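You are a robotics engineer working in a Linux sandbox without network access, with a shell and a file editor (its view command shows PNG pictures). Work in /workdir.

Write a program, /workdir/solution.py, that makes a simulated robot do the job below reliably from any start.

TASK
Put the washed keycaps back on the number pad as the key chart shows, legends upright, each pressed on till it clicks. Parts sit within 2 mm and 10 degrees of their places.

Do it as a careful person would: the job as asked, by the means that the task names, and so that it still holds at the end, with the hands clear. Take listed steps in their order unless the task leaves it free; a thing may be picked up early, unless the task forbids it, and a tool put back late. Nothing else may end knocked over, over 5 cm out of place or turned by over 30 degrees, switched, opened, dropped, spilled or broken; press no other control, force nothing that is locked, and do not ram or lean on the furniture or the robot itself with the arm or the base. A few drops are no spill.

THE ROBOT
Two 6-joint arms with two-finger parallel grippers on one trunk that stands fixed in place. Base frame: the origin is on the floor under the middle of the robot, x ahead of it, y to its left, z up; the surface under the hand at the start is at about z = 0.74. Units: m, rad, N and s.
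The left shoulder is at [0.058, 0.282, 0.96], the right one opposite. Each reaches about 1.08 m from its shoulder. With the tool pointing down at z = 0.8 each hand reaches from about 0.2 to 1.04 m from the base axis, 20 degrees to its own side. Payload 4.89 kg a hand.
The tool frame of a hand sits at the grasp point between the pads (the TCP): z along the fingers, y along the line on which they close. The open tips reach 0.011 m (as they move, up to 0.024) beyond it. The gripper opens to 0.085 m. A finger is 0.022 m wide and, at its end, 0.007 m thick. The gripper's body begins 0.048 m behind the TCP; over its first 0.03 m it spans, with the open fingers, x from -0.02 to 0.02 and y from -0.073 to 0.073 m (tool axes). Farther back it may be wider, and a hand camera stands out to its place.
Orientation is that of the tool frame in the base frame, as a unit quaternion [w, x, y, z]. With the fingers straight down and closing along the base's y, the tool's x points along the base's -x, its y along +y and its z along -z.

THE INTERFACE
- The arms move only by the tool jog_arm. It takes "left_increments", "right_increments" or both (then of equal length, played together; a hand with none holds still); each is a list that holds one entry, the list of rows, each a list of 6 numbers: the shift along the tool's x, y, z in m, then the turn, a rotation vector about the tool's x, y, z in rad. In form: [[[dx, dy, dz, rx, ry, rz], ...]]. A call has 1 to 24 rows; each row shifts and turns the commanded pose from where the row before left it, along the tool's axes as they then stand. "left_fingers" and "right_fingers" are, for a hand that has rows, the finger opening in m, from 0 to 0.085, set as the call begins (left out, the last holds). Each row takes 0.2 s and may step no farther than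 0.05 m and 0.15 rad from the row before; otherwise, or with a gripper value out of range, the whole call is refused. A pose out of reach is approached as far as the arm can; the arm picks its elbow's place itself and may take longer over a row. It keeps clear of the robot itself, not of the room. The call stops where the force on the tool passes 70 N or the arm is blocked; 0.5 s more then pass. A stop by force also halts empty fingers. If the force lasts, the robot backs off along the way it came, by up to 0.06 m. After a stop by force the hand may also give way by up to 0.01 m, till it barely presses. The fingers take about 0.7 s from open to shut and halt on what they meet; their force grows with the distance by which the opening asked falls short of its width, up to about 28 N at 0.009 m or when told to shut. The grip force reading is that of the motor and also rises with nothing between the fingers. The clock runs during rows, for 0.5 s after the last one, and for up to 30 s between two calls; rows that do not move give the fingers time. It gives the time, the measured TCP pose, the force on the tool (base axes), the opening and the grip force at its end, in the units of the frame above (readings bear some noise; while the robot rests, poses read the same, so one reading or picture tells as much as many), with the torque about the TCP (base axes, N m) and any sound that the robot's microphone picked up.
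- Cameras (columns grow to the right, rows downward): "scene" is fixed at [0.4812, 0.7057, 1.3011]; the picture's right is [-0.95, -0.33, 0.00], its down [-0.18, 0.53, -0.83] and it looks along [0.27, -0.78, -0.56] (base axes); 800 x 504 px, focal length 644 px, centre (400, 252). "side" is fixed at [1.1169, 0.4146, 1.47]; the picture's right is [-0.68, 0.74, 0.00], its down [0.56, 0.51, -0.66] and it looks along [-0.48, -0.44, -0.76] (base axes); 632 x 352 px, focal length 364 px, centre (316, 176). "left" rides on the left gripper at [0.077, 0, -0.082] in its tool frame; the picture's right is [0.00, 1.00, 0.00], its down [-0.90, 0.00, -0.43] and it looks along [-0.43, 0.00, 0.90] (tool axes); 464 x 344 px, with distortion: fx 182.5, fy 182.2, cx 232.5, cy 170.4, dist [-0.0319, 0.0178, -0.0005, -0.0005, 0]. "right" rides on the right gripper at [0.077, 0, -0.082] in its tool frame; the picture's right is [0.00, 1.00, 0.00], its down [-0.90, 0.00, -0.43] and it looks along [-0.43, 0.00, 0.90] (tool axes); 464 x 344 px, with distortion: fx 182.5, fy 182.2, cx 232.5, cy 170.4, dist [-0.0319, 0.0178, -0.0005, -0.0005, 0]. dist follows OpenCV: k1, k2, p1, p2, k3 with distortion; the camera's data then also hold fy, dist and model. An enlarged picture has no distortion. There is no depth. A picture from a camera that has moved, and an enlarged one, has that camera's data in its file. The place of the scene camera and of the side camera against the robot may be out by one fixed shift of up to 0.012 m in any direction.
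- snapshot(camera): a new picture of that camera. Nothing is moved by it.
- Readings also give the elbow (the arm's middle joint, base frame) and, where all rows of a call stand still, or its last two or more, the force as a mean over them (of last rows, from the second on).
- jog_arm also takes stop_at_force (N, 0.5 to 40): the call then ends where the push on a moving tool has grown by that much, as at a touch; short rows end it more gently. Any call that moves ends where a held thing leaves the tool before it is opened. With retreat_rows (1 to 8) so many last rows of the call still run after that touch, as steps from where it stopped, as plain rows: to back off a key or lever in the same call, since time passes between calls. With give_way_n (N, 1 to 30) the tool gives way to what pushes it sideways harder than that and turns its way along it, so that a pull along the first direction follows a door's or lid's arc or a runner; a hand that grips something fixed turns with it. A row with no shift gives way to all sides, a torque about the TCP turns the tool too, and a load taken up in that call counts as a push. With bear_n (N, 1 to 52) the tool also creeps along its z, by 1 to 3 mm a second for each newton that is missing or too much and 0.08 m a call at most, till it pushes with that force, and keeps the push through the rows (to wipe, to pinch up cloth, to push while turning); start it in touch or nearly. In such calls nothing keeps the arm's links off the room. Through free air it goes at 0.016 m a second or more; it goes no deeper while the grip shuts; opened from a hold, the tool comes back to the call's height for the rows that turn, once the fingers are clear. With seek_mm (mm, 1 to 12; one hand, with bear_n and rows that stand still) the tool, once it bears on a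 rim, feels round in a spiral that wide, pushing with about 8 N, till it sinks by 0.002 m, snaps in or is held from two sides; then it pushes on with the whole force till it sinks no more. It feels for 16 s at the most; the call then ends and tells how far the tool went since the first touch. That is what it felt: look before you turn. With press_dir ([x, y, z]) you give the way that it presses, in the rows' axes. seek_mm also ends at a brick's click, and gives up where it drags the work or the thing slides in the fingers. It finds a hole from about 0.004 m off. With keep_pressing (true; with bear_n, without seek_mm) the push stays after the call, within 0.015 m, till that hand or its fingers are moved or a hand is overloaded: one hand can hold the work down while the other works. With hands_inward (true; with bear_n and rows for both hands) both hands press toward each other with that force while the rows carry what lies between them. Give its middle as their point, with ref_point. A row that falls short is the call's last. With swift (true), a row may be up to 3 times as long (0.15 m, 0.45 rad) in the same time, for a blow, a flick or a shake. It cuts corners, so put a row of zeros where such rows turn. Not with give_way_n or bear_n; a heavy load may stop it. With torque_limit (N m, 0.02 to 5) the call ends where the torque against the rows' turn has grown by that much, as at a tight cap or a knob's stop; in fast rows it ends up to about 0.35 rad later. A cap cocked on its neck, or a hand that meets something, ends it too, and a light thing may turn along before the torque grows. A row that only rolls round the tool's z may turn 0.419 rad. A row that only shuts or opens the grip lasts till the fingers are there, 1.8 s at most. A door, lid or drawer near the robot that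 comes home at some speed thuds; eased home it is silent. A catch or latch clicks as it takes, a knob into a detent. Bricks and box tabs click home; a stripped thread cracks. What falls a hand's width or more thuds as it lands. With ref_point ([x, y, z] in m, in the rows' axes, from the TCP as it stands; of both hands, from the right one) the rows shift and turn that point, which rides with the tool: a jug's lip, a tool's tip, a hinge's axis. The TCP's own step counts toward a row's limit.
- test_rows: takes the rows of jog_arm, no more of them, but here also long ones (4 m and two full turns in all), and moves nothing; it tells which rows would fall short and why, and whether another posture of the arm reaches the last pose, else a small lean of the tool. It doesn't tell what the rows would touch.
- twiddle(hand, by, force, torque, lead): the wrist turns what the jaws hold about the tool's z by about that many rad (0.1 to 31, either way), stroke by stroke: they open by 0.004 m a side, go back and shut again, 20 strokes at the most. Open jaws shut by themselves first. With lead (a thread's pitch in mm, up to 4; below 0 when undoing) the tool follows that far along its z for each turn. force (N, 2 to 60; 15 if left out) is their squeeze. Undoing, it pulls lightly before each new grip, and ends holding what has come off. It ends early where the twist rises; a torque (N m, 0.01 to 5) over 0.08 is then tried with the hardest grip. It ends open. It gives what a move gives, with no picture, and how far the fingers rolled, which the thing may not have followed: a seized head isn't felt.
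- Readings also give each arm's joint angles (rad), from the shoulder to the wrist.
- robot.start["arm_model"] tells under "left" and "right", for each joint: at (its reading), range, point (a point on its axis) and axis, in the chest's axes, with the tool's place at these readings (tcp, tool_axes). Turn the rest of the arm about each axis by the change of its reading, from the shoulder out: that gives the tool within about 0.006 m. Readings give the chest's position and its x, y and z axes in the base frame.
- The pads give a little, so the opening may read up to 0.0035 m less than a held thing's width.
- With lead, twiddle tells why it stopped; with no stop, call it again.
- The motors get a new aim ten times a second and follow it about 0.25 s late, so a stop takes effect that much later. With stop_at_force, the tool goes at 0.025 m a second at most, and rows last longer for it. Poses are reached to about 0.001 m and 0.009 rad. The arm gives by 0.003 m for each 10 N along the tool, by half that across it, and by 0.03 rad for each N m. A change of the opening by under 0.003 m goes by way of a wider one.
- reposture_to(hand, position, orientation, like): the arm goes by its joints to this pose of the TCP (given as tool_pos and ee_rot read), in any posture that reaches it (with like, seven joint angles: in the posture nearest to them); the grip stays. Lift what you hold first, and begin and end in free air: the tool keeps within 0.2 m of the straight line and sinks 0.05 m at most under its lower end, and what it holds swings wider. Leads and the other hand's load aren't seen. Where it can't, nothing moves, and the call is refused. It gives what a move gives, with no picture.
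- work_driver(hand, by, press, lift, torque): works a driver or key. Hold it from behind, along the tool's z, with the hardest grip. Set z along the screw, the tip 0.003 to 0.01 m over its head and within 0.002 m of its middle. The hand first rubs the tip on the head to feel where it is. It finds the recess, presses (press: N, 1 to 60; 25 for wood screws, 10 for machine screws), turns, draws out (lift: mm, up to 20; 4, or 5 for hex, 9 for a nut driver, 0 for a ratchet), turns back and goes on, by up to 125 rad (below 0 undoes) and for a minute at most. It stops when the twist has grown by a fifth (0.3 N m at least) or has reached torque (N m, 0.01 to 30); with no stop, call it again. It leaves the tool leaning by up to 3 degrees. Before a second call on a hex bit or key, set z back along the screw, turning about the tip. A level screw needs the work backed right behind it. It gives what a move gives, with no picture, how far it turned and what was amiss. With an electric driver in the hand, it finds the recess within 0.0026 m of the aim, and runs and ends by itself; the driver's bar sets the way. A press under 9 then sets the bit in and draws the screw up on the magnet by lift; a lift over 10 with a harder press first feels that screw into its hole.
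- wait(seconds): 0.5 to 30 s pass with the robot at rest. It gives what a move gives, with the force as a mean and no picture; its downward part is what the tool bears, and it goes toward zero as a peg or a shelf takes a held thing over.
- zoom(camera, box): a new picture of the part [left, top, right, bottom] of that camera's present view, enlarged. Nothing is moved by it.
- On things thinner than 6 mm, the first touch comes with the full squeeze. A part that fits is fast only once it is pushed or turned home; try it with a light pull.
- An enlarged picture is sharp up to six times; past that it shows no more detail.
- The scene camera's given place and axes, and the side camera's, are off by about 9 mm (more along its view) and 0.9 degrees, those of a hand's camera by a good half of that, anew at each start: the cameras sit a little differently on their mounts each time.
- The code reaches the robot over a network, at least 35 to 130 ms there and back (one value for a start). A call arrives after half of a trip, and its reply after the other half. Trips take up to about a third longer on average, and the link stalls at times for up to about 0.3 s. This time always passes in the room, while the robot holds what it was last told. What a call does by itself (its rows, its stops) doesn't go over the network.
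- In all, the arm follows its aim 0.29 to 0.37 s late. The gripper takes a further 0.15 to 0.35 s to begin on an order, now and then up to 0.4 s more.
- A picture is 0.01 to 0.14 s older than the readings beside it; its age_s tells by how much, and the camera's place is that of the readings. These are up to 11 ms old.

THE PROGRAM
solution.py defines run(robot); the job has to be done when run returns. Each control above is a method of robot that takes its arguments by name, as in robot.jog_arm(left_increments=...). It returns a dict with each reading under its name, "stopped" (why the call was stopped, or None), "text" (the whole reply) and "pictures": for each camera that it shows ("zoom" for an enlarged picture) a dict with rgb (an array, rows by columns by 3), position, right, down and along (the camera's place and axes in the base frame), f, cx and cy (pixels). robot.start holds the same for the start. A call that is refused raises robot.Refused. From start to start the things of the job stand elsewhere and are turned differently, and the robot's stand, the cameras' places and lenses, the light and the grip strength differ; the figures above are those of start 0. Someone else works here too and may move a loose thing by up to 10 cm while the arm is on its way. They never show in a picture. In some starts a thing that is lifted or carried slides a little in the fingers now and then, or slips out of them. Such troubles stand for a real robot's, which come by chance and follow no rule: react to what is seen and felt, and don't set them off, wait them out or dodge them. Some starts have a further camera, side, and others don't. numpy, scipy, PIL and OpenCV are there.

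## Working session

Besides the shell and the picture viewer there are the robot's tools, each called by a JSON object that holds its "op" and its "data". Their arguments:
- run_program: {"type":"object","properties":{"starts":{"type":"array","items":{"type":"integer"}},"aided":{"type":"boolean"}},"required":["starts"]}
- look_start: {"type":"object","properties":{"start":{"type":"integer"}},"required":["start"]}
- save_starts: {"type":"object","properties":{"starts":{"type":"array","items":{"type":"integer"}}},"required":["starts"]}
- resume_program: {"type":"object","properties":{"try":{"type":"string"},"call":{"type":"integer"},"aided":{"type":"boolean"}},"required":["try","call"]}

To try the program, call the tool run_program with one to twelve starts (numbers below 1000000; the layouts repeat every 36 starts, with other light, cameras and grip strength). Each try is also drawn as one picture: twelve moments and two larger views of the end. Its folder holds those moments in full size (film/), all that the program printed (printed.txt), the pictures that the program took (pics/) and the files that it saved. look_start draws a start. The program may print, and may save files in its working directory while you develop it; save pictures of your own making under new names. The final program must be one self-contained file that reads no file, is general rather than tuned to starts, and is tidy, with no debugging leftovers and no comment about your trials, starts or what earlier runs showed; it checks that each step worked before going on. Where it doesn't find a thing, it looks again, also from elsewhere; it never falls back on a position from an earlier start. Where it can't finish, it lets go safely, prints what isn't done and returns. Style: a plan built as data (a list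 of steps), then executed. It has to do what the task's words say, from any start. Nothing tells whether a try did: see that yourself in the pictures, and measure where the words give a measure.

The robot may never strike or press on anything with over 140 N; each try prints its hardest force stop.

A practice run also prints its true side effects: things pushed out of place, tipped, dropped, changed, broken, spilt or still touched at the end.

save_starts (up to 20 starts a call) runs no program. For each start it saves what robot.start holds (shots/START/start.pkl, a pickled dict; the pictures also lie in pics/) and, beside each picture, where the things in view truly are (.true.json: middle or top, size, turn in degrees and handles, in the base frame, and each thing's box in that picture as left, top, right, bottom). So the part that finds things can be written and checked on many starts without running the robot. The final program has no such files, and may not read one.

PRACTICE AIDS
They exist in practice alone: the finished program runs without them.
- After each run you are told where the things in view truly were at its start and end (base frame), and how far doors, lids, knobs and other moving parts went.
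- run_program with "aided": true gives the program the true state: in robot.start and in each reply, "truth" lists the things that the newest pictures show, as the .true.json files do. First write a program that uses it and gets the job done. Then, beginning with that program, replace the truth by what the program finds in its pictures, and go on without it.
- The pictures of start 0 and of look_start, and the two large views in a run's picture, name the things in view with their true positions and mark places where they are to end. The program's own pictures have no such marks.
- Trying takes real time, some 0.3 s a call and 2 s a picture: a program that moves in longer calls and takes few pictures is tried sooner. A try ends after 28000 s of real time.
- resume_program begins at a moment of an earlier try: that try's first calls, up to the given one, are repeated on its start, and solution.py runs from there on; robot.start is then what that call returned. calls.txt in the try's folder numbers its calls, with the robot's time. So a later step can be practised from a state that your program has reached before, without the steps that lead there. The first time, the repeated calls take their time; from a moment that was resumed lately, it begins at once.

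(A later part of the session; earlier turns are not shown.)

{"op": "run_program", "data": {"starts": [26,27,28,29,30,31,32,33,34,35], "aided": true}}

```text
start 26: the program ran to its end; ended at 1610 s after 776 calls; force stops 0; side effects: none; picture: runs/028_start26/film.png
truly, at the start (base frame, m): num lock keycap middle [0.846, -0.001, 0.746], turned 138.0 degrees; divide keycap middle [0.934, 0.048, 0.746], turned -34.0 degrees; times keycap middle [0.836, -0.113, 0.746], turned 158.0 degrees; minus keycap middle [0.736, 0.057, 0.746], turned 82.0 degrees; one keycap middle [0.798, -0.003, 0.746], turned -141.0 degrees; two keycap middle [0.647, -0.002, 0.746], turned -35.0 degrees; three keycap middle [0.943, 0.112, 0.746], turned 130.0 degrees; four keycap middle [0.698, 0.2, 0.746], turned -177.0 degrees; five keycap middle [0.941, -0.138, 0.746], turned -154.0 degrees; six keycap middle [0.621, 0.214, 0.746], turned 10.0 degrees; seven keycap middle [0.728, -0.141, 0.746], turned -76.0 degrees; eight keycap middle [0.834, -0.182, 0.746], turned 52.0 degrees; nine keycap middle [0.875, -0.063, 0.746], turned -15.0 degrees; plus keycap middle [0.78, 0.2, 0.746], turned -88.0 degrees; enter keycap middle [0.853, 0.22, 0.746], turned 165.0 degrees; zero keycap middle [0.766, 0.305, 0.746], turned 101.0 degrees
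truly, at the end (base frame, m): num lock keycap middle [0.859, 0.118, 0.771], turned -91.0 degrees; divide keycap middle [0.858, 0.099, 0.771], turned -92.0 degrees; times keycap middle [0.858, 0.08, 0.771], turned -88.0 degrees; minus keycap middle [0.858, 0.061, 0.771], turned -91.0 degrees; one keycap middle [0.801, 0.119, 0.771], turned -88.0 degrees; two keycap middle [0.801, 0.1, 0.771], turned -93.0 degrees; three keycap middle [0.801, 0.081, 0.771], turned -91.0 degrees; four keycap middle [0.821, 0.119, 0.771], turned -90.0 degrees; five keycap middle [0.82, 0.1, 0.771], turned -91.0 degrees; six keycap middle [0.82, 0.081, 0.771], turned -90.0 degrees; seven keycap middle [0.84, 0.119, 0.771], turned -91.0 degrees; eight keycap middle [0.839, 0.1, 0.771], turned -91.0 degrees; nine keycap middle [0.839, 0.081, 0.771], turned -91.0 degrees; plus keycap middle [0.83, 0.062, 0.771], turned -91.0 degrees; enter keycap middle [0.792, 0.062, 0.771], turned -90.0 degrees; zero keycap middle [0.782, 0.11, 0.771], turned -90.0 degrees
All keycaps are clicked on.

start 27: the program ran to its end; ended at 397 s after 198 calls; force stops 0; side effects: none; picture: runs/028_start27/film.png
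truly, at the start (base frame, m): num lock keycap middle [0.746, -0.107, 0.746], turned 68.0 degrees; divide keycap middle [0.96, 0.245, 0.746], turned -2.0 degrees; times keycap middle [0.669, 0.018, 0.746], turned -129.0 degrees; minus keycap middle [0.661, 0.189, 0.746], turned 103.0 degrees; one keycap middle [0.732, 0.239, 0.746], turned 45.0 degrees; two keycap middle [0.871, -0.078, 0.746], turned -173.0 degrees; three keycap middle [0.695, 0.073, 0.746], turned 25.0 degrees; four keycap middle [0.958, -0.035, 0.746], turned 3.0 degrees; five keycap middle [0.856, 0.247, 0.746], turned -73.0 degrees; six keycap middle [0.845, 0.115, 0.746], turned 43.0 degrees; seven keycap middle [0.692, -0.139, 0.746], turned 84.0 degrees; eight keycap middle [0.647, 0.116, 0.746], turned 36.0 degrees; nine keycap middle [0.844, -0.229, 0.746], turned -77.0 degrees; plus keycap middle [0.652, 0.24, 0.746], turned -25.0 degrees; enter keycap middle [0.748, 0.176, 0.746], turned 160.0 degrees; zero keycap middle [0.812, -0.124, 0.746], turned -57.0 degrees
truly, at the end (base frame, m): num lock keycap middle [0.846, -0.085, 0.748], turned 179.0 degrees; divide keycap middle [0.96, 0.245, 0.746], turned -2.0 degrees; times keycap middle [0.669, 0.018, 0.746], turned -129.0 degrees; minus keycap middle [0.661, 0.189, 0.746], turned 103.0 degrees; one keycap middle [0.732, 0.239, 0.746], turned 45.0 degrees; two keycap middle [0.871, -0.078, 0.746], turned -173.0 degrees; three keycap middle [0.695, 0.073, 0.746], turned 25.0 degrees; four keycap middle [0.958, -0.035, 0.746], turned 3.0 degrees; five keycap middle [0.856, 0.247, 0.746], turned -73.0 degrees; six keycap middle [0.845, 0.115, 0.746], turned 43.0 degrees; seven keycap middle [0.692, -0.139, 0.746], turned 84.0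 degrees; eight keycap middle [0.647, 0.116, 0.746], turned 36.0 degrees; nine keycap middle [0.844, -0.229, 0.746], turned -77.0 degrees; plus keycap middle [0.652, 0.24, 0.746], turned -25.0 degrees; enter keycap middle [0.748, 0.176, 0.746], turned 160.0 degrees; zero keycap middle [0.812, -0.124, 0.746], turned -57.0 degrees
Not done, these caps are not clicked on: Num, /, x, -, 7, 8, 9, +, 4, 5, 6, 1, 2, 3, Enter, 0, Del

start 28: the program ran to its end; ended at 1087 s after 585 calls; force stops 0; side effects: none; picture: runs/028_start28/film.png
truly, at the start (base frame, m): num lock keycap middle [0.833, -0.109, 0.746], turned -159.0 degrees; divide keycap middle [0.729, 0.2, 0.746], turned -34.0 degrees; times keycap middle [0.738, -0.063, 0.746], turned -133.0 degrees; minus keycap middle [0.98, 0.209, 0.746], turned 18.0 degrees; one keycap middle [0.857, 0.315, 0.746], turned -144.0 degrees; two keycap middle [0.951, -0.18, 0.746], turned 24.0 degrees; three keycap middle [0.876, 0.005, 0.746], turned -167.0 degrees; four keycap middle [0.684, 0.047, 0.746], turned -4.0 degrees; five keycap middle [0.97, 0.017, 0.746], turned -14.0 degrees; six keycap middle [0.782, 0.048, 0.746], turned -155.0 degrees; seven keycap middle [0.804, -0.01, 0.746], turned -66.0 degrees; eight keycap middle [0.787, 0.096, 0.746], turned -58.0 degrees; nine keycap middle [0.779, 0.187, 0.746], turned -26.0 degrees; plus keycap middle [0.959, 0.309, 0.746], turned 10.0 degrees; enter keycap middle [0.924, 0.232, 0.746], turned -127.0 degrees; zero keycap middle [0.673, 0.147, 0.746], turned -84.0 degrees
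truly, at the end (base frame, m): num lock keycap middle [0.908, 0.118, 0.771], turned -92.0 degrees; divide keycap middle [0.908, 0.099, 0.771], turned -90.0 degrees; times keycap middle [0.908, 0.08, 0.771], turned -90.0 degrees; minus keycap middle [0.908, 0.061, 0.771], turned -89.0 degrees; one keycap middle [0.851, 0.118, 0.771], turned -88.0 degrees; two keycap middle [0.851, 0.099, 0.771], turned -90.0 degrees; three keycap middle [0.851, 0.08, 0.771], turned -90.0 degrees; four keycap middle [0.87, 0.118, 0.771], turned -91.0 degrees; five keycap middle [0.87, 0.099, 0.771], turned -90.0 degrees; six keycap middle [0.87, 0.08, 0.771], turned -89.0 degrees; seven keycap middle [0.889, 0.118, 0.771], turned -90.0 degrees; eight keycap middle [0.889, 0.099, 0.771], turned -93.0 degrees; nine keycap middle [0.889, 0.08, 0.771], turned -90.0 degrees; plus keycap middle [0.88, 0.061, 0.771], turned -90.0 degrees; enter keycap middle [0.841, 0.061, 0.771], turned -90.0 degrees; zero keycap middle [0.832, 0.109, 0.771], turned -91.0 degrees
All keycaps are clicked on.

start 29: the program ran to its end; ended at 1352 s after 690 calls; force stops 0; side effects: none; picture: runs/028_start29/film.png
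truly, at the start (base frame, m): num lock keycap middle [0.95, 0.096, 0.746], turned -1.0 degrees; divide keycap middle [0.82, 0.184, 0.746], turned -136.0 degrees; times keycap middle [0.917, -0.15, 0.746], turned 40.0 degrees; minus keycap middle [0.739, -0.001, 0.746], turned 133.0 degrees; one keycap middle [0.712, 0.106, 0.746], turned -178.0 degrees; two keycap middle [0.814, 0.252, 0.746], turned 170.0 degrees; three keycap middle [0.786, -0.006, 0.746], turned 50.0 degrees; four keycap middle [0.751, 0.211, 0.746], turned -175.0 degrees; five keycap middle [0.907, -0.071, 0.746], turned -126.0 degrees; six keycap middle [0.85, -0.038, 0.746], turned -110.0 degrees; seven keycap middle [0.7, 0.046, 0.746], turned 23.0 degrees; eight keycap middle [0.915, -0.03, 0.746], turned -151.0 degrees; nine keycap middle [0.986, 0.106, 0.746], turned -90.0 degrees; plus keycap middle [1.034, 0.276, 0.746], turned -167.0 degrees; enter keycap middle [0.731, 0.26, 0.746], turned 98.0 degrees; zero keycap middle [0.782, 0.092, 0.746], turned -21.0 degrees
truly, at the end (base frame, m): num lock keycap middle [0.908, 0.119, 0.771], turned -90.0 degrees; divide keycap middle [0.908, 0.1, 0.771], turned -90.0 degrees; times keycap middle [0.908, 0.081, 0.771], turned -84.0 degrees; minus keycap middle [0.908, 0.062, 0.771], turned -87.0 degrees; one keycap middle [0.851, 0.119, 0.771], turned -90.0 degrees; two keycap middle [0.851, 0.1, 0.771], turned -90.0 degrees; three keycap middle [0.851, 0.081, 0.771], turned -89.0 degrees; four keycap middle [0.87, 0.119, 0.771], turned -91.0 degrees; five keycap middle [0.87, 0.1, 0.771], turned -90.0 degrees; six keycap middle [0.87, 0.081, 0.771], turned -89.0 degrees; seven keycap middle [0.889, 0.119, 0.771], turned -90.0 degrees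; eight keycap middle [0.889, 0.1, 0.771], turned -88.0 degrees; nine keycap middle [0.889, 0.081, 0.771], turned -88.0 degrees; plus keycap middle [0.88, 0.062, 0.771], turned -88.0 degrees; enter keycap middle [0.842, 0.062, 0.771], turned -91.0 degrees; zero keycap middle [0.832, 0.109, 0.771], turned -93.0 degrees
All keycaps are clicked on.

start 30: the program ran to its end; ended at 749 s after 377 calls; force stops 0; side effects: none; picture: runs/028_start30/film.png
truly, at the start (base frame, m): num lock keycap middle [0.63, -0.07, 0.746], turned 68.0 degrees; divide keycap middle [0.687, 0.083, 0.746], turned 163.0 degrees; times keycap middle [0.81, -0.179, 0.746], turned -154.0 degrees; minus keycap middle [0.719, 0.222, 0.746], turned -71.0 degrees; one keycap middle [0.883, -0.078, 0.746], turned 2.0 degrees; two keycap middle [0.73, 0.12, 0.746], turned 43.0 degrees; three keycap middle [0.778, 0.23, 0.746], turned 11.0 degrees; four keycap middle [0.734, -0.108, 0.746], turned -43.0 degrees; five keycap middle [0.919, 0.054, 0.746], turned 42.0 degrees; six keycap middle [0.901, -0.02, 0.746], turned -13.0 degrees; seven keycap middle [0.838, -0.133, 0.746], turned -179.0 degrees; eight keycap middle [0.892, -0.116, 0.746], turned -88.0 degrees; nine keycap middle [0.854, 0.183, 0.746], turned -135.0 degrees; plus keycap middle [0.802, -0.07, 0.746], turned -106.0 degrees; enter keycap middle [0.736, -0.056, 0.746], turned 134.0 degrees; zero keycap middle [0.81, -0.239, 0.746], turned -62.0 degrees
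truly, at the end (base frame, m): num lock keycap middle [0.858, 0.069, 0.771], turned -90.0 degrees; divide keycap middle [0.858, 0.05, 0.771], turned -96.0 degrees; times keycap middle [0.858, 0.031, 0.771], turned -90.0 degrees; minus keycap middle [0.858, 0.011, 0.771], turned -87.0 degrees; one keycap middle [0.884, -0.076, 0.746], turned -2.0 degrees; two keycap middle [0.73, 0.12, 0.746], turned 43.0 degrees; three keycap middle [0.778, 0.23, 0.746], turned 11.0 degrees; four keycap middle [0.734, -0.108, 0.746], turned -43.0 degrees; five keycap middle [0.919, 0.054, 0.746], turned 42.0 degrees; six keycap middle [0.901, -0.02, 0.746], turned -13.0 degrees; seven keycap middle [0.826, 0.194, 0.748], turned -136.0 degrees; eight keycap middle [0.894, -0.117, 0.746], turned -92.0 degrees; nine keycap middle [0.854, 0.183, 0.746], turned -135.0 degrees; plus keycap middle [0.802, -0.07, 0.746], turned -106.0 degrees; enter keycap middle [0.736, -0.056, 0.746], turned 134.0 degrees; zero keycap middle [0.81, -0.239, 0.746], turned -62.0 degrees
Not done, these caps are not clicked on: 7, 8, 9, +, 4, 5, 6, 1, 2, 3, Enter, 0, Del

start 31: the program ran to its end; ended at 1597 s after 793 calls; force stops 0; side effects: none; picture: runs/028_start31/film.png
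truly, at the start (base frame, m): num lock keycap middle [0.692, 0.15, 0.746], turned 164.0 degrees; divide keycap middle [0.639, 0.143, 0.746], turned -122.0 degrees; times keycap middle [0.732, -0.224, 0.746], turned -77.0 degrees; minus keycap middle [0.742, 0.245, 0.746], turned -5.0 degrees; one keycap middle [0.754, -0.129, 0.746], turned -37.0 degrees; two keycap middle [0.643, 0.071, 0.746], turned 82.0 degrees; three keycap middle [0.698, 0.189, 0.746], turned -180.0 degrees; four keycap middle [0.817, -0.101, 0.746], turned -103.0 degrees; five keycap middle [0.836, 0.262, 0.746], turned -1.0 degrees; six keycap middle [0.848, 0.167, 0.746], turned 175.0 degrees; seven keycap middle [0.711, -0.059, 0.746], turned 137.0 degrees; eight keycap middle [0.657, -0.138, 0.746], turned -130.0 degrees; nine keycap middle [0.925, 0.223, 0.746], turned 131.0 degrees; plus keycap middle [0.812, 0.225, 0.746], turned -85.0 degrees; enter keycap middle [0.72, 0.084, 0.746], turned -156.0 degrees; zero keycap middle [0.817, -0.159, 0.746], turned 69.0 degrees
truly, at the end (base frame, m): num lock keycap middle [0.858, 0.069, 0.771], turned -89.0 degrees; divide keycap middle [0.858, 0.05, 0.771], turned -90.0 degrees; times keycap middle [0.858, 0.03, 0.771], turned -90.0 degrees; minus keycap middle [0.858, 0.011, 0.771], turned -90.0 degrees; one keycap middle [0.801, 0.069, 0.771], turned -90.0 degrees; two keycap middle [0.801, 0.05, 0.771], turned -89.0 degrees; three keycap middle [0.801, 0.03, 0.771], turned -90.0 degrees; four keycap middle [0.82, 0.069, 0.771], turned -90.0 degrees; five keycap middle [0.82, 0.05, 0.771], turned -90.0 degrees; six keycap middle [0.82, 0.03, 0.771], turned -92.0 degrees; seven keycap middle [0.839, 0.069, 0.771], turned -89.0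 degrees; eight keycap middle [0.839, 0.05, 0.771], turned -90.0 degrees; nine keycap middle [0.839, 0.03, 0.771], turned -91.0 degrees; plus keycap middle [0.83, 0.011, 0.771], turned -90.0 degrees; enter keycap middle [0.792, 0.011, 0.771], turned -91.0 degrees; zero keycap middle [0.782, 0.059, 0.771], turned -90.0 degrees
All keycaps are clicked on.

start 32: the program ran to its end; ended at 1265 s after 616 calls; force stops 0; side effects: none; picture: runs/028_start32/film.png
truly, at the start (base frame, m): num lock keycap middle [0.926, -0.113, 0.746], turned -137.0 degrees; divide keycap middle [0.824, 0.175, 0.746], turned 16.0 degrees; times keycap middle [0.757, -0.051, 0.746], turned 54.0 degrees; minus keycap middle [0.789, -0.109, 0.746], turned 9.0 degrees; one keycap middle [0.924, 0.269, 0.746], turned 165.0 degrees; two keycap middle [0.94, -0.032, 0.746], turned 138.0 degrees; three keycap middle [0.72, 0.151, 0.746], turned -17.0 degrees; four keycap middle [0.677, 0.126, 0.746], turned 118.0 degrees; five keycap middle [0.774, 0.007, 0.746], turned -132.0 degrees; six keycap middle [0.68, 0.058, 0.746], turned 2.0 degrees; seven keycap middle [0.714, -0.05, 0.746], turned -142.0 degrees; eight keycap middle [0.783, 0.308, 0.746], turned 134.0 degrees; nine keycap middle [1.004, 0.151, 0.746], turned 106.0 degrees; plus keycap middle [0.741, 0.252, 0.746], turned -103.0 degrees; enter keycap middle [1.004, 0.215, 0.746], turned 23.0 degrees; zero keycap middle [0.89, 0.182, 0.746], turned 152.0 degrees
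truly, at the end (base frame, m): num lock keycap middle [0.908, 0.119, 0.771], turned -90.0 degrees; divide keycap middle [0.908, 0.099, 0.771], turned 90.0 degrees; times keycap middle [0.908, 0.08, 0.771], turned -90.0 degrees; minus keycap middle [0.908, 0.061, 0.771], turned -88.0 degrees; one keycap middle [0.851, 0.119, 0.771], turned -90.0 degrees; two keycap middle [0.851, 0.1, 0.771], turned -91.0 degrees; three keycap middle [0.851, 0.08, 0.771], turned -90.0 degrees; four keycap middle [0.87, 0.119, 0.771], turned -90.0 degrees; five keycap middle [0.87, 0.1, 0.771], turned -90.0 degrees; six keycap middle [0.87, 0.08, 0.771], turned -90.0 degrees; seven keycap middle [0.889, 0.119, 0.771], turned -90.0 degrees; eight keycap middle [0.889, 0.099, 0.771], turned -90.0 degrees; nine keycap middle [0.889, 0.08, 0.771], turned -89.0 degrees; plus keycap middle [0.88, 0.061, 0.771], turned -90.0 degrees; enter keycap middle [0.842, 0.061, 0.771], turned -91.0 degrees; zero keycap middle [0.832, 0.109, 0.771], turned -90.0 degrees
All keycaps are clicked on.

start 33: the program ran to its end; ended at 1008 s after 513 calls; force stops 0; side effects: dp chart was pushed out of place; picture: runs/028_start33/film.png
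truly, at the start (base frame, m): num lock keycap middle [0.776, -0.15, 0.746], turned -69.0 degrees; divide keycap middle [0.897, 0.135, 0.746], turned -109.0 degrees; times keycap middle [0.825, -0.048, 0.746], turned 52.0 degrees; minus keycap middle [0.806, 0.142, 0.746], turned -42.0 degrees; one keycap middle [0.659, -0.026, 0.746], turned 53.0 degrees; two keycap middle [0.843, -0.168, 0.746], turned -85.0 degrees; three keycap middle [1.027, 0.238, 0.746], turned 170.0 degrees; four keycap middle [0.696, 0.219, 0.746], turned 19.0 degrees; five keycap middle [0.708, -0.003, 0.746], turned -78.0 degrees; six keycap middle [0.67, 0.267, 0.746], turned 15.0 degrees; seven keycap middle [0.863, 0.178, 0.746], turned -32.0 degrees; eight keycap middle [0.646, -0.121, 0.746], turned -56.0 degrees; nine keycap middle [0.811, 0.247, 0.746], turned -119.0 degrees; plus keycap middle [0.701, 0.156, 0.746], turned -124.0 degrees; enter keycap middle [0.717, 0.073, 0.746], turned -157.0 degrees; zero keycap middle [0.718, -0.247, 0.746], turned 9.0 degrees
truly, at the end (base frame, m): num lock keycap middle [0.859, 0.068, 0.771], turned -90.0 degrees; divide keycap middle [0.859, 0.049, 0.771], turned -90.0 degrees; times keycap middle [0.859, 0.03, 0.771], turned -90.0 degrees; minus keycap middle [0.859, 0.011, 0.771], turned -91.0 degrees; one keycap middle [0.801, 0.068, 0.771], turned -91.0 degrees; two keycap middle [0.801, 0.049, 0.771], turned -90.0 degrees; three keycap middle [1.027, 0.238, 0.746], turned 170.0 degrees; four keycap middle [0.821, 0.068, 0.771], turned -92.0 degrees; five keycap middle [0.82, 0.049, 0.771], turned -90.0 degrees; six keycap middle [0.82, 0.03, 0.771], turned -87.0 degrees; seven keycap middle [0.84, 0.068, 0.771], turned -90.0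 degrees; eight keycap middle [0.84, 0.049, 0.771], turned -91.0 degrees; nine keycap middle [0.84, 0.03, 0.771], turned -91.0 degrees; plus keycap middle [0.701, 0.156, 0.746], turned -124.0 degrees; enter keycap middle [0.717, 0.073, 0.746], turned -157.0 degrees; zero keycap middle [0.718, -0.247, 0.746], turned 9.0 degrees
Not done, these caps are not clicked on: +, 3, Enter, 0, Del

start 34: the program ran to its end; ended at 1616 s after 753 calls; force stops 0; side effects: none; picture: runs/028_start34/film.png
truly, at the start (base frame, m): num lock keycap middle [0.786, -0.121, 0.746], turned 81.0 degrees; divide keycap middle [0.625, 0.239, 0.746], turned 127.0 degrees; times keycap middle [0.85, -0.24, 0.746], turned -61.0 degrees; minus keycap middle [0.797, 0.247, 0.746], turned 38.0 degrees; one keycap middle [0.875, 0.13, 0.746], turned 163.0 degrees; two keycap middle [0.786, -0.082, 0.746], turned 21.0 degrees; three keycap middle [0.697, 0.002, 0.746], turned 49.0 degrees; four keycap middle [0.937, -0.018, 0.746], turned 41.0 degrees; five keycap middle [0.628, -0.171, 0.746], turned 93.0 degrees; six keycap middle [0.937, 0.177, 0.746], turned -8.0 degrees; seven keycap middle [0.872, 0.176, 0.746], turned 133.0 degrees; eight keycap middle [0.722, 0.258, 0.746], turned -97.0 degrees; nine keycap middle [0.908, -0.25, 0.746], turned -22.0 degrees; plus keycap middle [0.703, -0.147, 0.746], turned 155.0 degrees; enter keycap middle [0.65, 0.048, 0.746], turned -29.0 degrees; zero keycap middle [0.718, 0.153, 0.746], turned -106.0 degrees
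truly, at the end (base frame, m): num lock keycap middle [0.858, 0.069, 0.771], turned -91.0 degrees; divide keycap middle [0.858, 0.05, 0.771], turned -90.0 degrees; times keycap middle [0.858, 0.031, 0.771], turned -90.0 degrees; minus keycap middle [0.858, 0.011, 0.771], turned -90.0 degrees; one keycap middle [0.801, 0.069, 0.771], turned -90.0 degrees; two keycap middle [0.801, 0.05, 0.771], turned -90.0 degrees; three keycap middle [0.801, 0.03, 0.771], turned -90.0 degrees; four keycap middle [0.82, 0.069, 0.771], turned -91.0 degrees; five keycap middle [0.82, 0.05, 0.771], turned -90.0 degrees; six keycap middle [0.82, 0.03, 0.771], turned -90.0 degrees; seven keycap middle [0.839, 0.069, 0.771], turned -91.0 degrees; eight keycap middle [0.839, 0.05, 0.771], turned -90.0 degrees; nine keycap middle [0.839, 0.031, 0.771], turned -91.0 degrees; plus keycap middle [0.83, 0.011, 0.771], turned -91.0 degrees; enter keycap middle [0.792, 0.011, 0.771], turned -90.0 degrees; zero keycap middle [0.782, 0.059, 0.771], turned -90.0 degrees
All keycaps are clicked on.

start 35: the program ran to its end; ended at 939 s after 511 calls; force stops 0; side effects: none; picture: runs/028_start35/film.png
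truly, at the start (base frame, m): num lock keycap middle [0.946, 0.099, 0.746], turned 3.0 degrees; divide keycap middle [0.689, 0.129, 0.746], turned -79.0 degrees; times keycap middle [0.932, -0.074, 0.746], turned -145.0 degrees; minus keycap middle [0.901, -0.016, 0.746], turned -75.0 degrees; one keycap middle [0.701, 0.086, 0.746], turned -70.0 degrees; two keycap middle [0.785, -0.121, 0.746], turned -92.0 degrees; three keycap middle [0.932, 0.201, 0.746], turned 83.0 degrees; four keycap middle [0.821, 0.12, 0.746], turned 115.0 degrees; five keycap middle [0.88, -0.105, 0.746], turned 19.0 degrees; six keycap middle [0.637, 0.267, 0.746], turned -3.0 degrees; seven keycap middle [0.792, 0.248, 0.746], turned 144.0 degrees; eight keycap middle [0.656, -0.052, 0.746], turned -39.0 degrees; nine keycap middle [0.889, 0.142, 0.746], turned 44.0 degrees; plus keycap middle [0.832, 0.185, 0.746], turned 9.0 degrees; enter keycap middle [0.642, 0.114, 0.746], turned -160.0 degrees; zero keycap middle [0.641, -0.149, 0.746], turned -93.0 degrees
truly, at the end (base frame, m): num lock keycap middle [0.858, 0.068, 0.771], turned -90.0 degrees; divide keycap middle [0.858, 0.049, 0.771], turned -89.0 degrees; times keycap middle [0.859, 0.03, 0.771], turned -90.0 degrees; minus keycap middle [0.859, 0.011, 0.771], turned -90.0 degrees; one keycap middle [0.801, 0.068, 0.771], turned -90.0 degrees; two keycap middle [0.801, 0.049, 0.771], turned -90.0 degrees; three keycap middle [0.801, 0.03, 0.771], turned -91.0 degrees; four keycap middle [0.82, 0.068, 0.771], turned -89.0 degrees; five keycap middle [0.82, 0.049, 0.771], turned -88.0 degrees; six keycap middle [0.82, 0.03, 0.771], turned -90.0 degrees; seven keycap middle [0.839, 0.068, 0.771], turned -90.0 degrees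; eight keycap middle [0.839, 0.049, 0.771], turned -91.0 degrees; nine keycap middle [0.839, 0.03, 0.771], turned -90.0 degrees; plus keycap middle [0.83, 0.011, 0.771], turned -91.0 degrees; enter keycap middle [0.792, 0.011, 0.771], turned -90.0 degrees; zero keycap middle [0.782, 0.059, 0.771], turned -90.0 degrees
All keycaps are clicked on.
```

```bash
cd /workdir; ls; wc -l src/*.py; ls runs | tail -15; cat my/build.sh; cat my/n.sh
```

```text
my
old
pics
runs
shots
solution.py
src
start0
   235 src/bench.py
   217 src/caps.py
   343 src/core.py
    81 src/dbg.py
    40 src/exp1.py
    14 src/exp1b.py
    42 src/exp2.py
    28 src/exp3.py
    18 src/exp4.py
    19 src/exp5.py
    10 src/exp6.py
    22 src/exp7.py
    28 src/exp8.py
     9 src/exp9.py
   447 src/job.py
    73 src/legends.py
  1317 src/main.py
  2943 total
027_start14
027_start18
027_start20
027_start21
027_start5
028_start26
028_start27
028_start28
028_start29
028_start30
028_start31
028_start32
028_start33
028_start34
028_start35
cd /workdir; (cat src/core.py; echo; echo; cat src/legends.py src/caps.py src/bench.py src/job.py) > src/main.py; cat src/main.py src/dbg.py $1 > solution.py; python3 -c "import solution"
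grep -v -E "fit_mount|right_way_up|grasp (left|right) cost 0\.|survey missing \[\]|fit_outline|recover/sits|scan unread|^All key|release at|search/examine|did not work: dropped" /workdir/runs/$1/debug.txt | sed -e 's/the commanded pose is now the measured one//' | cut -c1-${2:-170}
```

```bash
cd /workdir; cat src/core.py
```

```text
"""Puts the keycaps back on the number pad: finds each by its legend, sets it on its stem and presses it home."""
import itertools
from collections import Counter
from contextlib import suppress
from dataclasses import dataclass, replace
from operator import itemgetter

import cv2
import numpy as np
from scipy.optimize import least_squares
from scipy.spatial.transform import Rotation

# The key chart: legend -> (column, row, width, depth) in key pitches, row 0 farthest from the user.
CHART = {
    "Num": (0, 0, 1, 1), "/": (1, 0, 1, 1), "x": (2, 0, 1, 1), "-": (3, 0, 1, 1),
    "7": (0, 1, 1, 1), "8": (1, 1, 1, 1), "9": (2, 1, 1, 1), "+": (3, 1.5, 1, 2),
    "4": (0, 2, 1, 1), "5": (1, 2, 1, 1), "6": (2, 2, 1, 1),
    "1": (0, 3, 1, 1), "2": (1, 3, 1, 1), "3": (2, 3, 1, 1), "Enter": (3, 3.5, 1, 2),
    "0": (0.5, 4, 2, 1), "Del": (2, 4, 1, 1),
}
PITCH = 0.01905
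TABLE_Z = 0.74
STEM_MIDDLE = 0.0275
TIP = 0.024
OPEN = 0.085
LIGHT_SQUEEZE = 0.0018
SETTLE = [[0, 0, -0.0001, 0, 0, 0], [0, 0, 0.0001, 0, 0, 0]]
X, Y, Z = np.eye(3)
FIRST = itemgetter(0)
DOWN = np.diag([-1.0, 1.0, -1.0])
KEYS = np.array([[(c - 1.5) * PITCH, (2 - r) * PITCH, 0] for c, r, _, _ in CHART.values()])


class Trouble(Exception):
    """A step did not work."""


def turn(vector):
    return cv2.Rodrigues(np.asarray(vector, float))[0]


def turn_vector(matrix):
    return Rotation.from_matrix(matrix).as_rotvec()


def wrap(angle):
    return (angle + np.pi) % (2 * np.pi) - np.pi


def norm(vectors):
    return np.linalg.norm(vectors, axis=-1)


def heading(vector):
    return np.arctan2(vector[1], vector[0])


def lean_of(axes):
    """The angle between a frame's z and the vertical."""
    return np.arccos(np.clip(axes[2, 2], -1, 1))


def disc(radius):
    return cv2.getStructuringElement(cv2.MORPH_ELLIPSE, (2 * radius + 1,) * 2)


@dataclass
class Pose:
    p: np.ndarray
    R: np.ndarray

    def __matmul__(self, other):
        return Pose(self.p + self.R @ other.p, self.R @ other.R)

    def inverse(self):
        return Pose(-self.R.T @ self.p, self.R.T)

    def apply(self, points):
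        return np.asarray(points) @ self.R.T + self.p

    def shifted(self, by):
        return Pose(self.p + by, self.R)

    def at_height(self, z):
        return Pose(np.array([self.p[0], self.p[1], z]), self.R)

    def spun(self, angle):
        return Pose(self.p, self.R @ turn(Z * angle))

    def is_near(self, other, distance, angle):
        return norm(self.p - other.p) < distance and norm(turn_vector(self.R.T @ other.R)) < angle


def pose_of(numbers):
    return Pose(np.array(numbers[:3], float), turn(numbers[3:6]))


TCP = Pose(-Z * TIP, np.eye(3))


class View:
    """A picture with its pinhole camera."""

    def __init__(self, picture, pose=None):
        axes = np.column_stack([picture["right"], picture["down"], picture["along"]])
        self.pose = pose or Pose(np.array(picture["position"]), turn(turn_vector(axes)))
        self.rgb, self.f = np.ascontiguousarray(picture["rgb"]), picture["f"]
        self.centre = np.array([picture["cx"], picture["cy"]]) - 0.5
        self.size = np.array(self.rgb.shape[1::-1])
        self.grey = np.float32(self.rgb[..., :2].mean(-1))

    def project(self, points, pose=None):
        pose = pose or self.pose
        local = (np.asarray(points) - pose.p) @ pose.R
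        return local[..., :2] / np.maximum(local[..., 2:], 1e-3) * self.f + self.centre

    def pixels(self):
        return np.dstack(np.meshgrid(*map(np.arange, self.size)))

    def shows(self, points):
        pixels = self.project(points)
        return ((pixels > 3) & (pixels < self.size - 4)).all(-1)

    def rays(self, pixels):
        flat = (np.asarray(pixels, float) - self.centre) / self.f
        return np.concatenate([flat, np.ones_like(flat[..., :1])], -1) @ self.pose.R.T

    def on_level(self, pixels, z):
        rays = self.rays(pixels)
        return self.pose.p + rays * (z - self.pose.p[2]) / np.minimum(rays[..., 2:], -1e-3)

    def sample(self, points, image=None):
        pixels = self.project(points).astype(np.float32)
        return cv2.remap(self.rgb if image is None else image, pixels, None, cv2.INTER_LINEAR)

    def scale(self, point):
        """Pixels per metre at a point."""
        return self.f / ((point - self.pose.p) @ self.pose.R[:, 2])


def plane_grid(pose, half_x, half_y, step):
    """Points of a pose's x-y plane, laid out like a picture with y upward."""
    xs, ys = (np.arange(-round(h / step), round(h / step) + 1) * step for h in (half_x, half_y))
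    gx, gy = np.meshgrid(xs, -ys)
    return pose.apply(np.dstack([gx, gy, np.zeros_like(gx)]))


def zoom_box(view, point, span):
    """The box of a camera's plain view that shows `span` metres round a point."""
    height = np.clip(span * view.scale(point), view.size[1] / 6, view.size[1])
    half = view.size * height / view.size[1] / 2
    middle = np.clip(view.project(point), half, view.size - half)
    return [int(round(v)) for v in (*(middle - half), *(middle + half))]


def stem_pixels(view, near):
    """Middles of the red spots that are of a stem's size."""
    rgb = view.rgb.astype(np.float32)
    red = rgb[..., 0] - 1.55 * rgb[..., 1:].max(-1) > 6
    _, _, stats, middles = cv2.connectedComponentsWithStats(red.astype(np.uint8))
    area = stats[:, 4] / view.scale(near) ** 2
    whole = (stats[:, :2] > 1).all(1) & (stats[:, :2] + stats[:, 2:4] < view.size - 1).all(1)
    return middles[whole & (area > 5e-6) & (area < 45e-6)]


def match_stems(view, near):
    """Lays the chart's pattern on the stems in a view: (pad pose, key indices, their pixels) or None."""
    pixels = stem_pixels(view, near)
    if not 14 <= len(pixels) <= 40:
        return None
    spots = view.on_level(pixels, TABLE_Z + STEM_MIDDLE) @ [1, 1j, 0]
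    keys = KEYS @ [1, 1j, 0]
    steps = (spots[:, None] - spots).ravel()
    steps = steps[abs(abs(steps) / PITCH - 1) < 0.09]
    spin = np.exp(1j * np.angle((steps ** 4).sum()) / 4)
    spin *= np.median(abs(steps)) / PITCH if len(steps) else 1
    trials = [(keys - key) * spin * 1j ** k + spot for k in range(4) for spot in spots for key in keys[4:7]]
    gaps = abs(np.array(trials)[:, :, None] - spots)
    best = np.minimum(gaps.min(2), 0.005).sum(1).argmin()
    found = np.flatnonzero(gaps[best].min(1) < 0.0045)
    if len(found) < 15:
        return None
    nearest = gaps[best].argmin(1)[found]
    spin, middle = np.polyfit(keys[found], spots[nearest], 1)
    pad = Pose(np.array([middle.real, middle.imag, TABLE_Z]), turn(Z * np.angle(spin)))
    return pad, found, pixels[nearest]


def pad_guesses(view, count=3):
    """Places in a view where small red specks crowd on a dark ground."""
    grid = plane_grid(Pose(np.array([0.7, 0, TABLE_Z + STEM_MIDDLE]), np.eye(3)), 0.5, 0.9, 0.002)
    rgb = view.sample(grid).astype(np.float32)
    redness = np.log((rgb[..., 0] + 10) / (rgb[..., 1] + 10))
    specks = cv2.morphologyEx(redness, cv2.MORPH_TOPHAT, np.ones((7, 7))) > 0.2
    dark = cv2.blur(rgb[..., 1], (9, 9)) < 0.8 * np.median(view.rgb[..., 1])
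    crowd = cv2.blur(cv2.dilate((specks & dark).astype(np.float32), np.ones((7, 7))), (41, 41))
    for _ in range(count):
        place = grid[np.unravel_index(crowd.argmax(), crowd.shape)]
        if crowd.max() > 0.1:
            yield place
        crowd[norm(grid - place) < 0.1] = 0


class Hand:
    """One arm with its gripper and camera. Its poses are those of the point between the fingertips."""

    def __init__(self, robot, side):
        self.robot, self.side, self.reading = robot, side, robot.start
        self.aim = self.pose
        self.plain = View(robot.start["pictures"][side])
        self.mount = self.pose.inverse() @ self.plain.pose
        self.table_hue = None
        self.heard = ""
        model = robot.start["arm_model"][side]
        points = np.array(model["point"]) + robot.start["chest position"]
        across = np.array(model["axis"][1])
        self.shoulder = points[0]
        self.offset = (points[6] - points[0]) @ across
        self.span = sum(norm(np.cross(points[b] - points[a], across)) for a, b in ((1, 3), (3, 4)))
        self.wrist_link = abs((points[6] - points[5]) @ model["axis"][5])
        self.length = (self.pose.p - points[5]) @ self.pose.R[:, 2]
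        self.roll_limit = model["range"][6][1]

    @property
    def pose(self):
        w, *xyz = self.reading[self.side + "_ee_rot"]
        axes = Rotation.from_quat([*xyz, w]).as_matrix()
        return Pose(self.reading[self.side + "_tool_pos"] + axes[:, 2] * TIP, axes)

    @property
    def width(self):
        return self.reading[self.side + "_width"]

    @property
    def holds(self):
        return self.width > 0.008 and self.reading[self.side + "_finger_force"] > 0.8

    @property
    def force(self):
        return np.array(self.reading.get(self.side + "_mean force", self.reading[self.side + "_force"]))

    def posture(self, pose):
        """For a pose: the arm's length to spare, the heading of the arm and the wrist's roll."""
        tool = pose.R[:, 2]
        wrist = pose.p - tool * self.length - self.shoulder
        pan = heading(wrist) - np.arcsin(np.clip(self.offset / norm(wrist[:2]), -1, 1))
        across = np.array([-np.sin(pan), np.cos(pan), 0])
        link = np.cross(tool, across)
        link /= norm(link)
        spare = self.span - norm(wrist - link * self.wrist_link - across * self.offset)
        return spare, pan, np.arctan2(-link @ pose.R[:, 1], -link @ pose.R[:, 0])

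    def reaches(self, pose, margin=0.008):
        spare, _, roll = self.posture(pose)
        return margin < spare < 0.55 and abs(roll) < self.roll_limit - 0.12

    def outward(self, point):
        """The heading of the arm when its hand hangs over a point."""
        return self.posture(Pose(point, DOWN))[1]

    def _angles(self, pose):
        """The tool's lean and its yaw, unwrapped as the wrist has to turn."""
        axis = np.cross(-Z, pose.R[:, 2])
        lean = axis / max(norm(axis), 1e-9) * np.arccos(np.clip(-pose.R[2, 2], -1, 1))
        yaw = heading(turn(-lean) @ -pose.R[:, 0])
        _, pan, roll = self.posture(pose)
        return np.array([lean[0], lean[1], pan + roll + wrap(yaw - pan - roll)])

    def _rows_to(self, goal, step):
        """The rows that take the aim to a goal, rounded as the robot rounds them."""
        start, first, last = self.aim.p, self._angles(self.aim), self._angles(goal)
        swing = norm(last[:2] - first[:2]) + abs(last[2] - first[2])
        count = int(max(norm(goal.p - start) / step, swing / 0.14)) + 1
        for share in np.arange(1, count + 1) / count:
            angles = first + (last - first) * share
            pose = Pose(start + (goal.p - start) * share, turn(angles * [1, 1, 0]) @ turn(angles * Z) @ DOWN)
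            change = (self.aim @ TCP).inverse() @ pose @ TCP
            row = np.round([*change.p, *turn_vector(change.R)], 4).tolist()
            self.aim = self.aim @ TCP @ pose_of(row) @ TCP.inverse()
            yield row

    def move(self, *goals, fingers=None, step=0.035, **options):
        """Goes straight from goal to goal; tells why it was stopped, if it was."""
        rows = [row for goal in goals for row in self._rows_to(goal, step)] + SETTLE if goals else [[0.0] * 6]
        if fingers is not None:
            options[self.side + "_fingers"] = float(np.clip(fingers, 0, OPEN))
        for first in range(0, len(rows), 24):
            try:
                self.reading = self.robot.jog_arm(**{self.side + "_increments": [rows[first:first + 24]]}, **options)
            except self.robot.Refused as refusal:
                self.reading = {**self.reading, "stopped": str(refusal), "text": ""}
            self.heard += " ".join(line for line in self.reading["text"].splitlines() if line.startswith("heard"))
            if self.reading["stopped"]:
                break
        free = norm(self.force) < 2.5
        if self.reading["stopped"] or (free and not self.pose.is_near(self.aim, 0.007, 0.03)):
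            self.aim = self.pose
        elif free and goals:
            miss = self.aim.inverse() @ self.pose
            self.aim = self.aim @ Pose(miss.p * 0.15, turn(turn_vector(miss.R) * 0.15))
        return self.reading["stopped"]

    def ease(self, goal, force, tolerance):
        """Feels its way to a goal and makes up for what it misses; tells why it was stopped, if it was."""
        target = goal
        for _ in range(5):
            stopped = self.move(target, step=0.004, stop_at_force=force)
            if stopped or norm(goal.p - self.pose.p) < tolerance:
                break
            target = target.shifted((goal.p - self.pose.p) * 0.6)
        return stopped

    def look(self, point, span):
        """An enlarged picture that shows `span` metres round a point."""
        self.plain.pose = self.pose @ self.mount
        reply = self.robot.zoom(camera=self.side, box=zoom_box(self.plain, point, span))
        return View(reply["pictures"]["zoom"], self.plain.pose)

    def vantage(self, point, distance, yaw, ahead, aside=0.0, lean=0.0, sway=0.0):
        """A reachable pose whose camera has a point at that distance, `ahead` rad off its axis, away from the fingers."""
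        out = turn(Z * self.outward(point))
        sight = self.mount.apply(distance * turn(X * ahead) @ turn(Y * aside) @ Z)
        for more in np.arange(0, 0.8, 0.05):
            axes = out @ turn(-Y * (lean + more)) @ turn(X * sway) @ turn(Z * yaw) @ DOWN
            pose = Pose(point - axes @ sight, axes)
            if self.reaches(pose):
                return pose
        return None


def fit_mount(sightings, pad, pad_known):
    """The camera's error on its mount, and the pad's pose, from stems seen from several sides."""
    def unpack(x):
        return pose_of(x[:6]), pad if pad_known else pad @ pose_of([*x[6:9], 0, 0, x[9]])

    def misses(x):
        error, place = unpack(x)
        stems = place.apply(KEYS + Z * STEM_MIDDLE)
        return np.concatenate([(view.project(stems[keys], view.pose @ error) - pixels).ravel()
                               for view, keys, pixels in sightings])

    fit = least_squares(misses, np.zeros(6 if pad_known else 10), x_scale=1e-3, loss="soft_l1")
    return *unpack(fit.x), np.median(abs(fit.fun))
```

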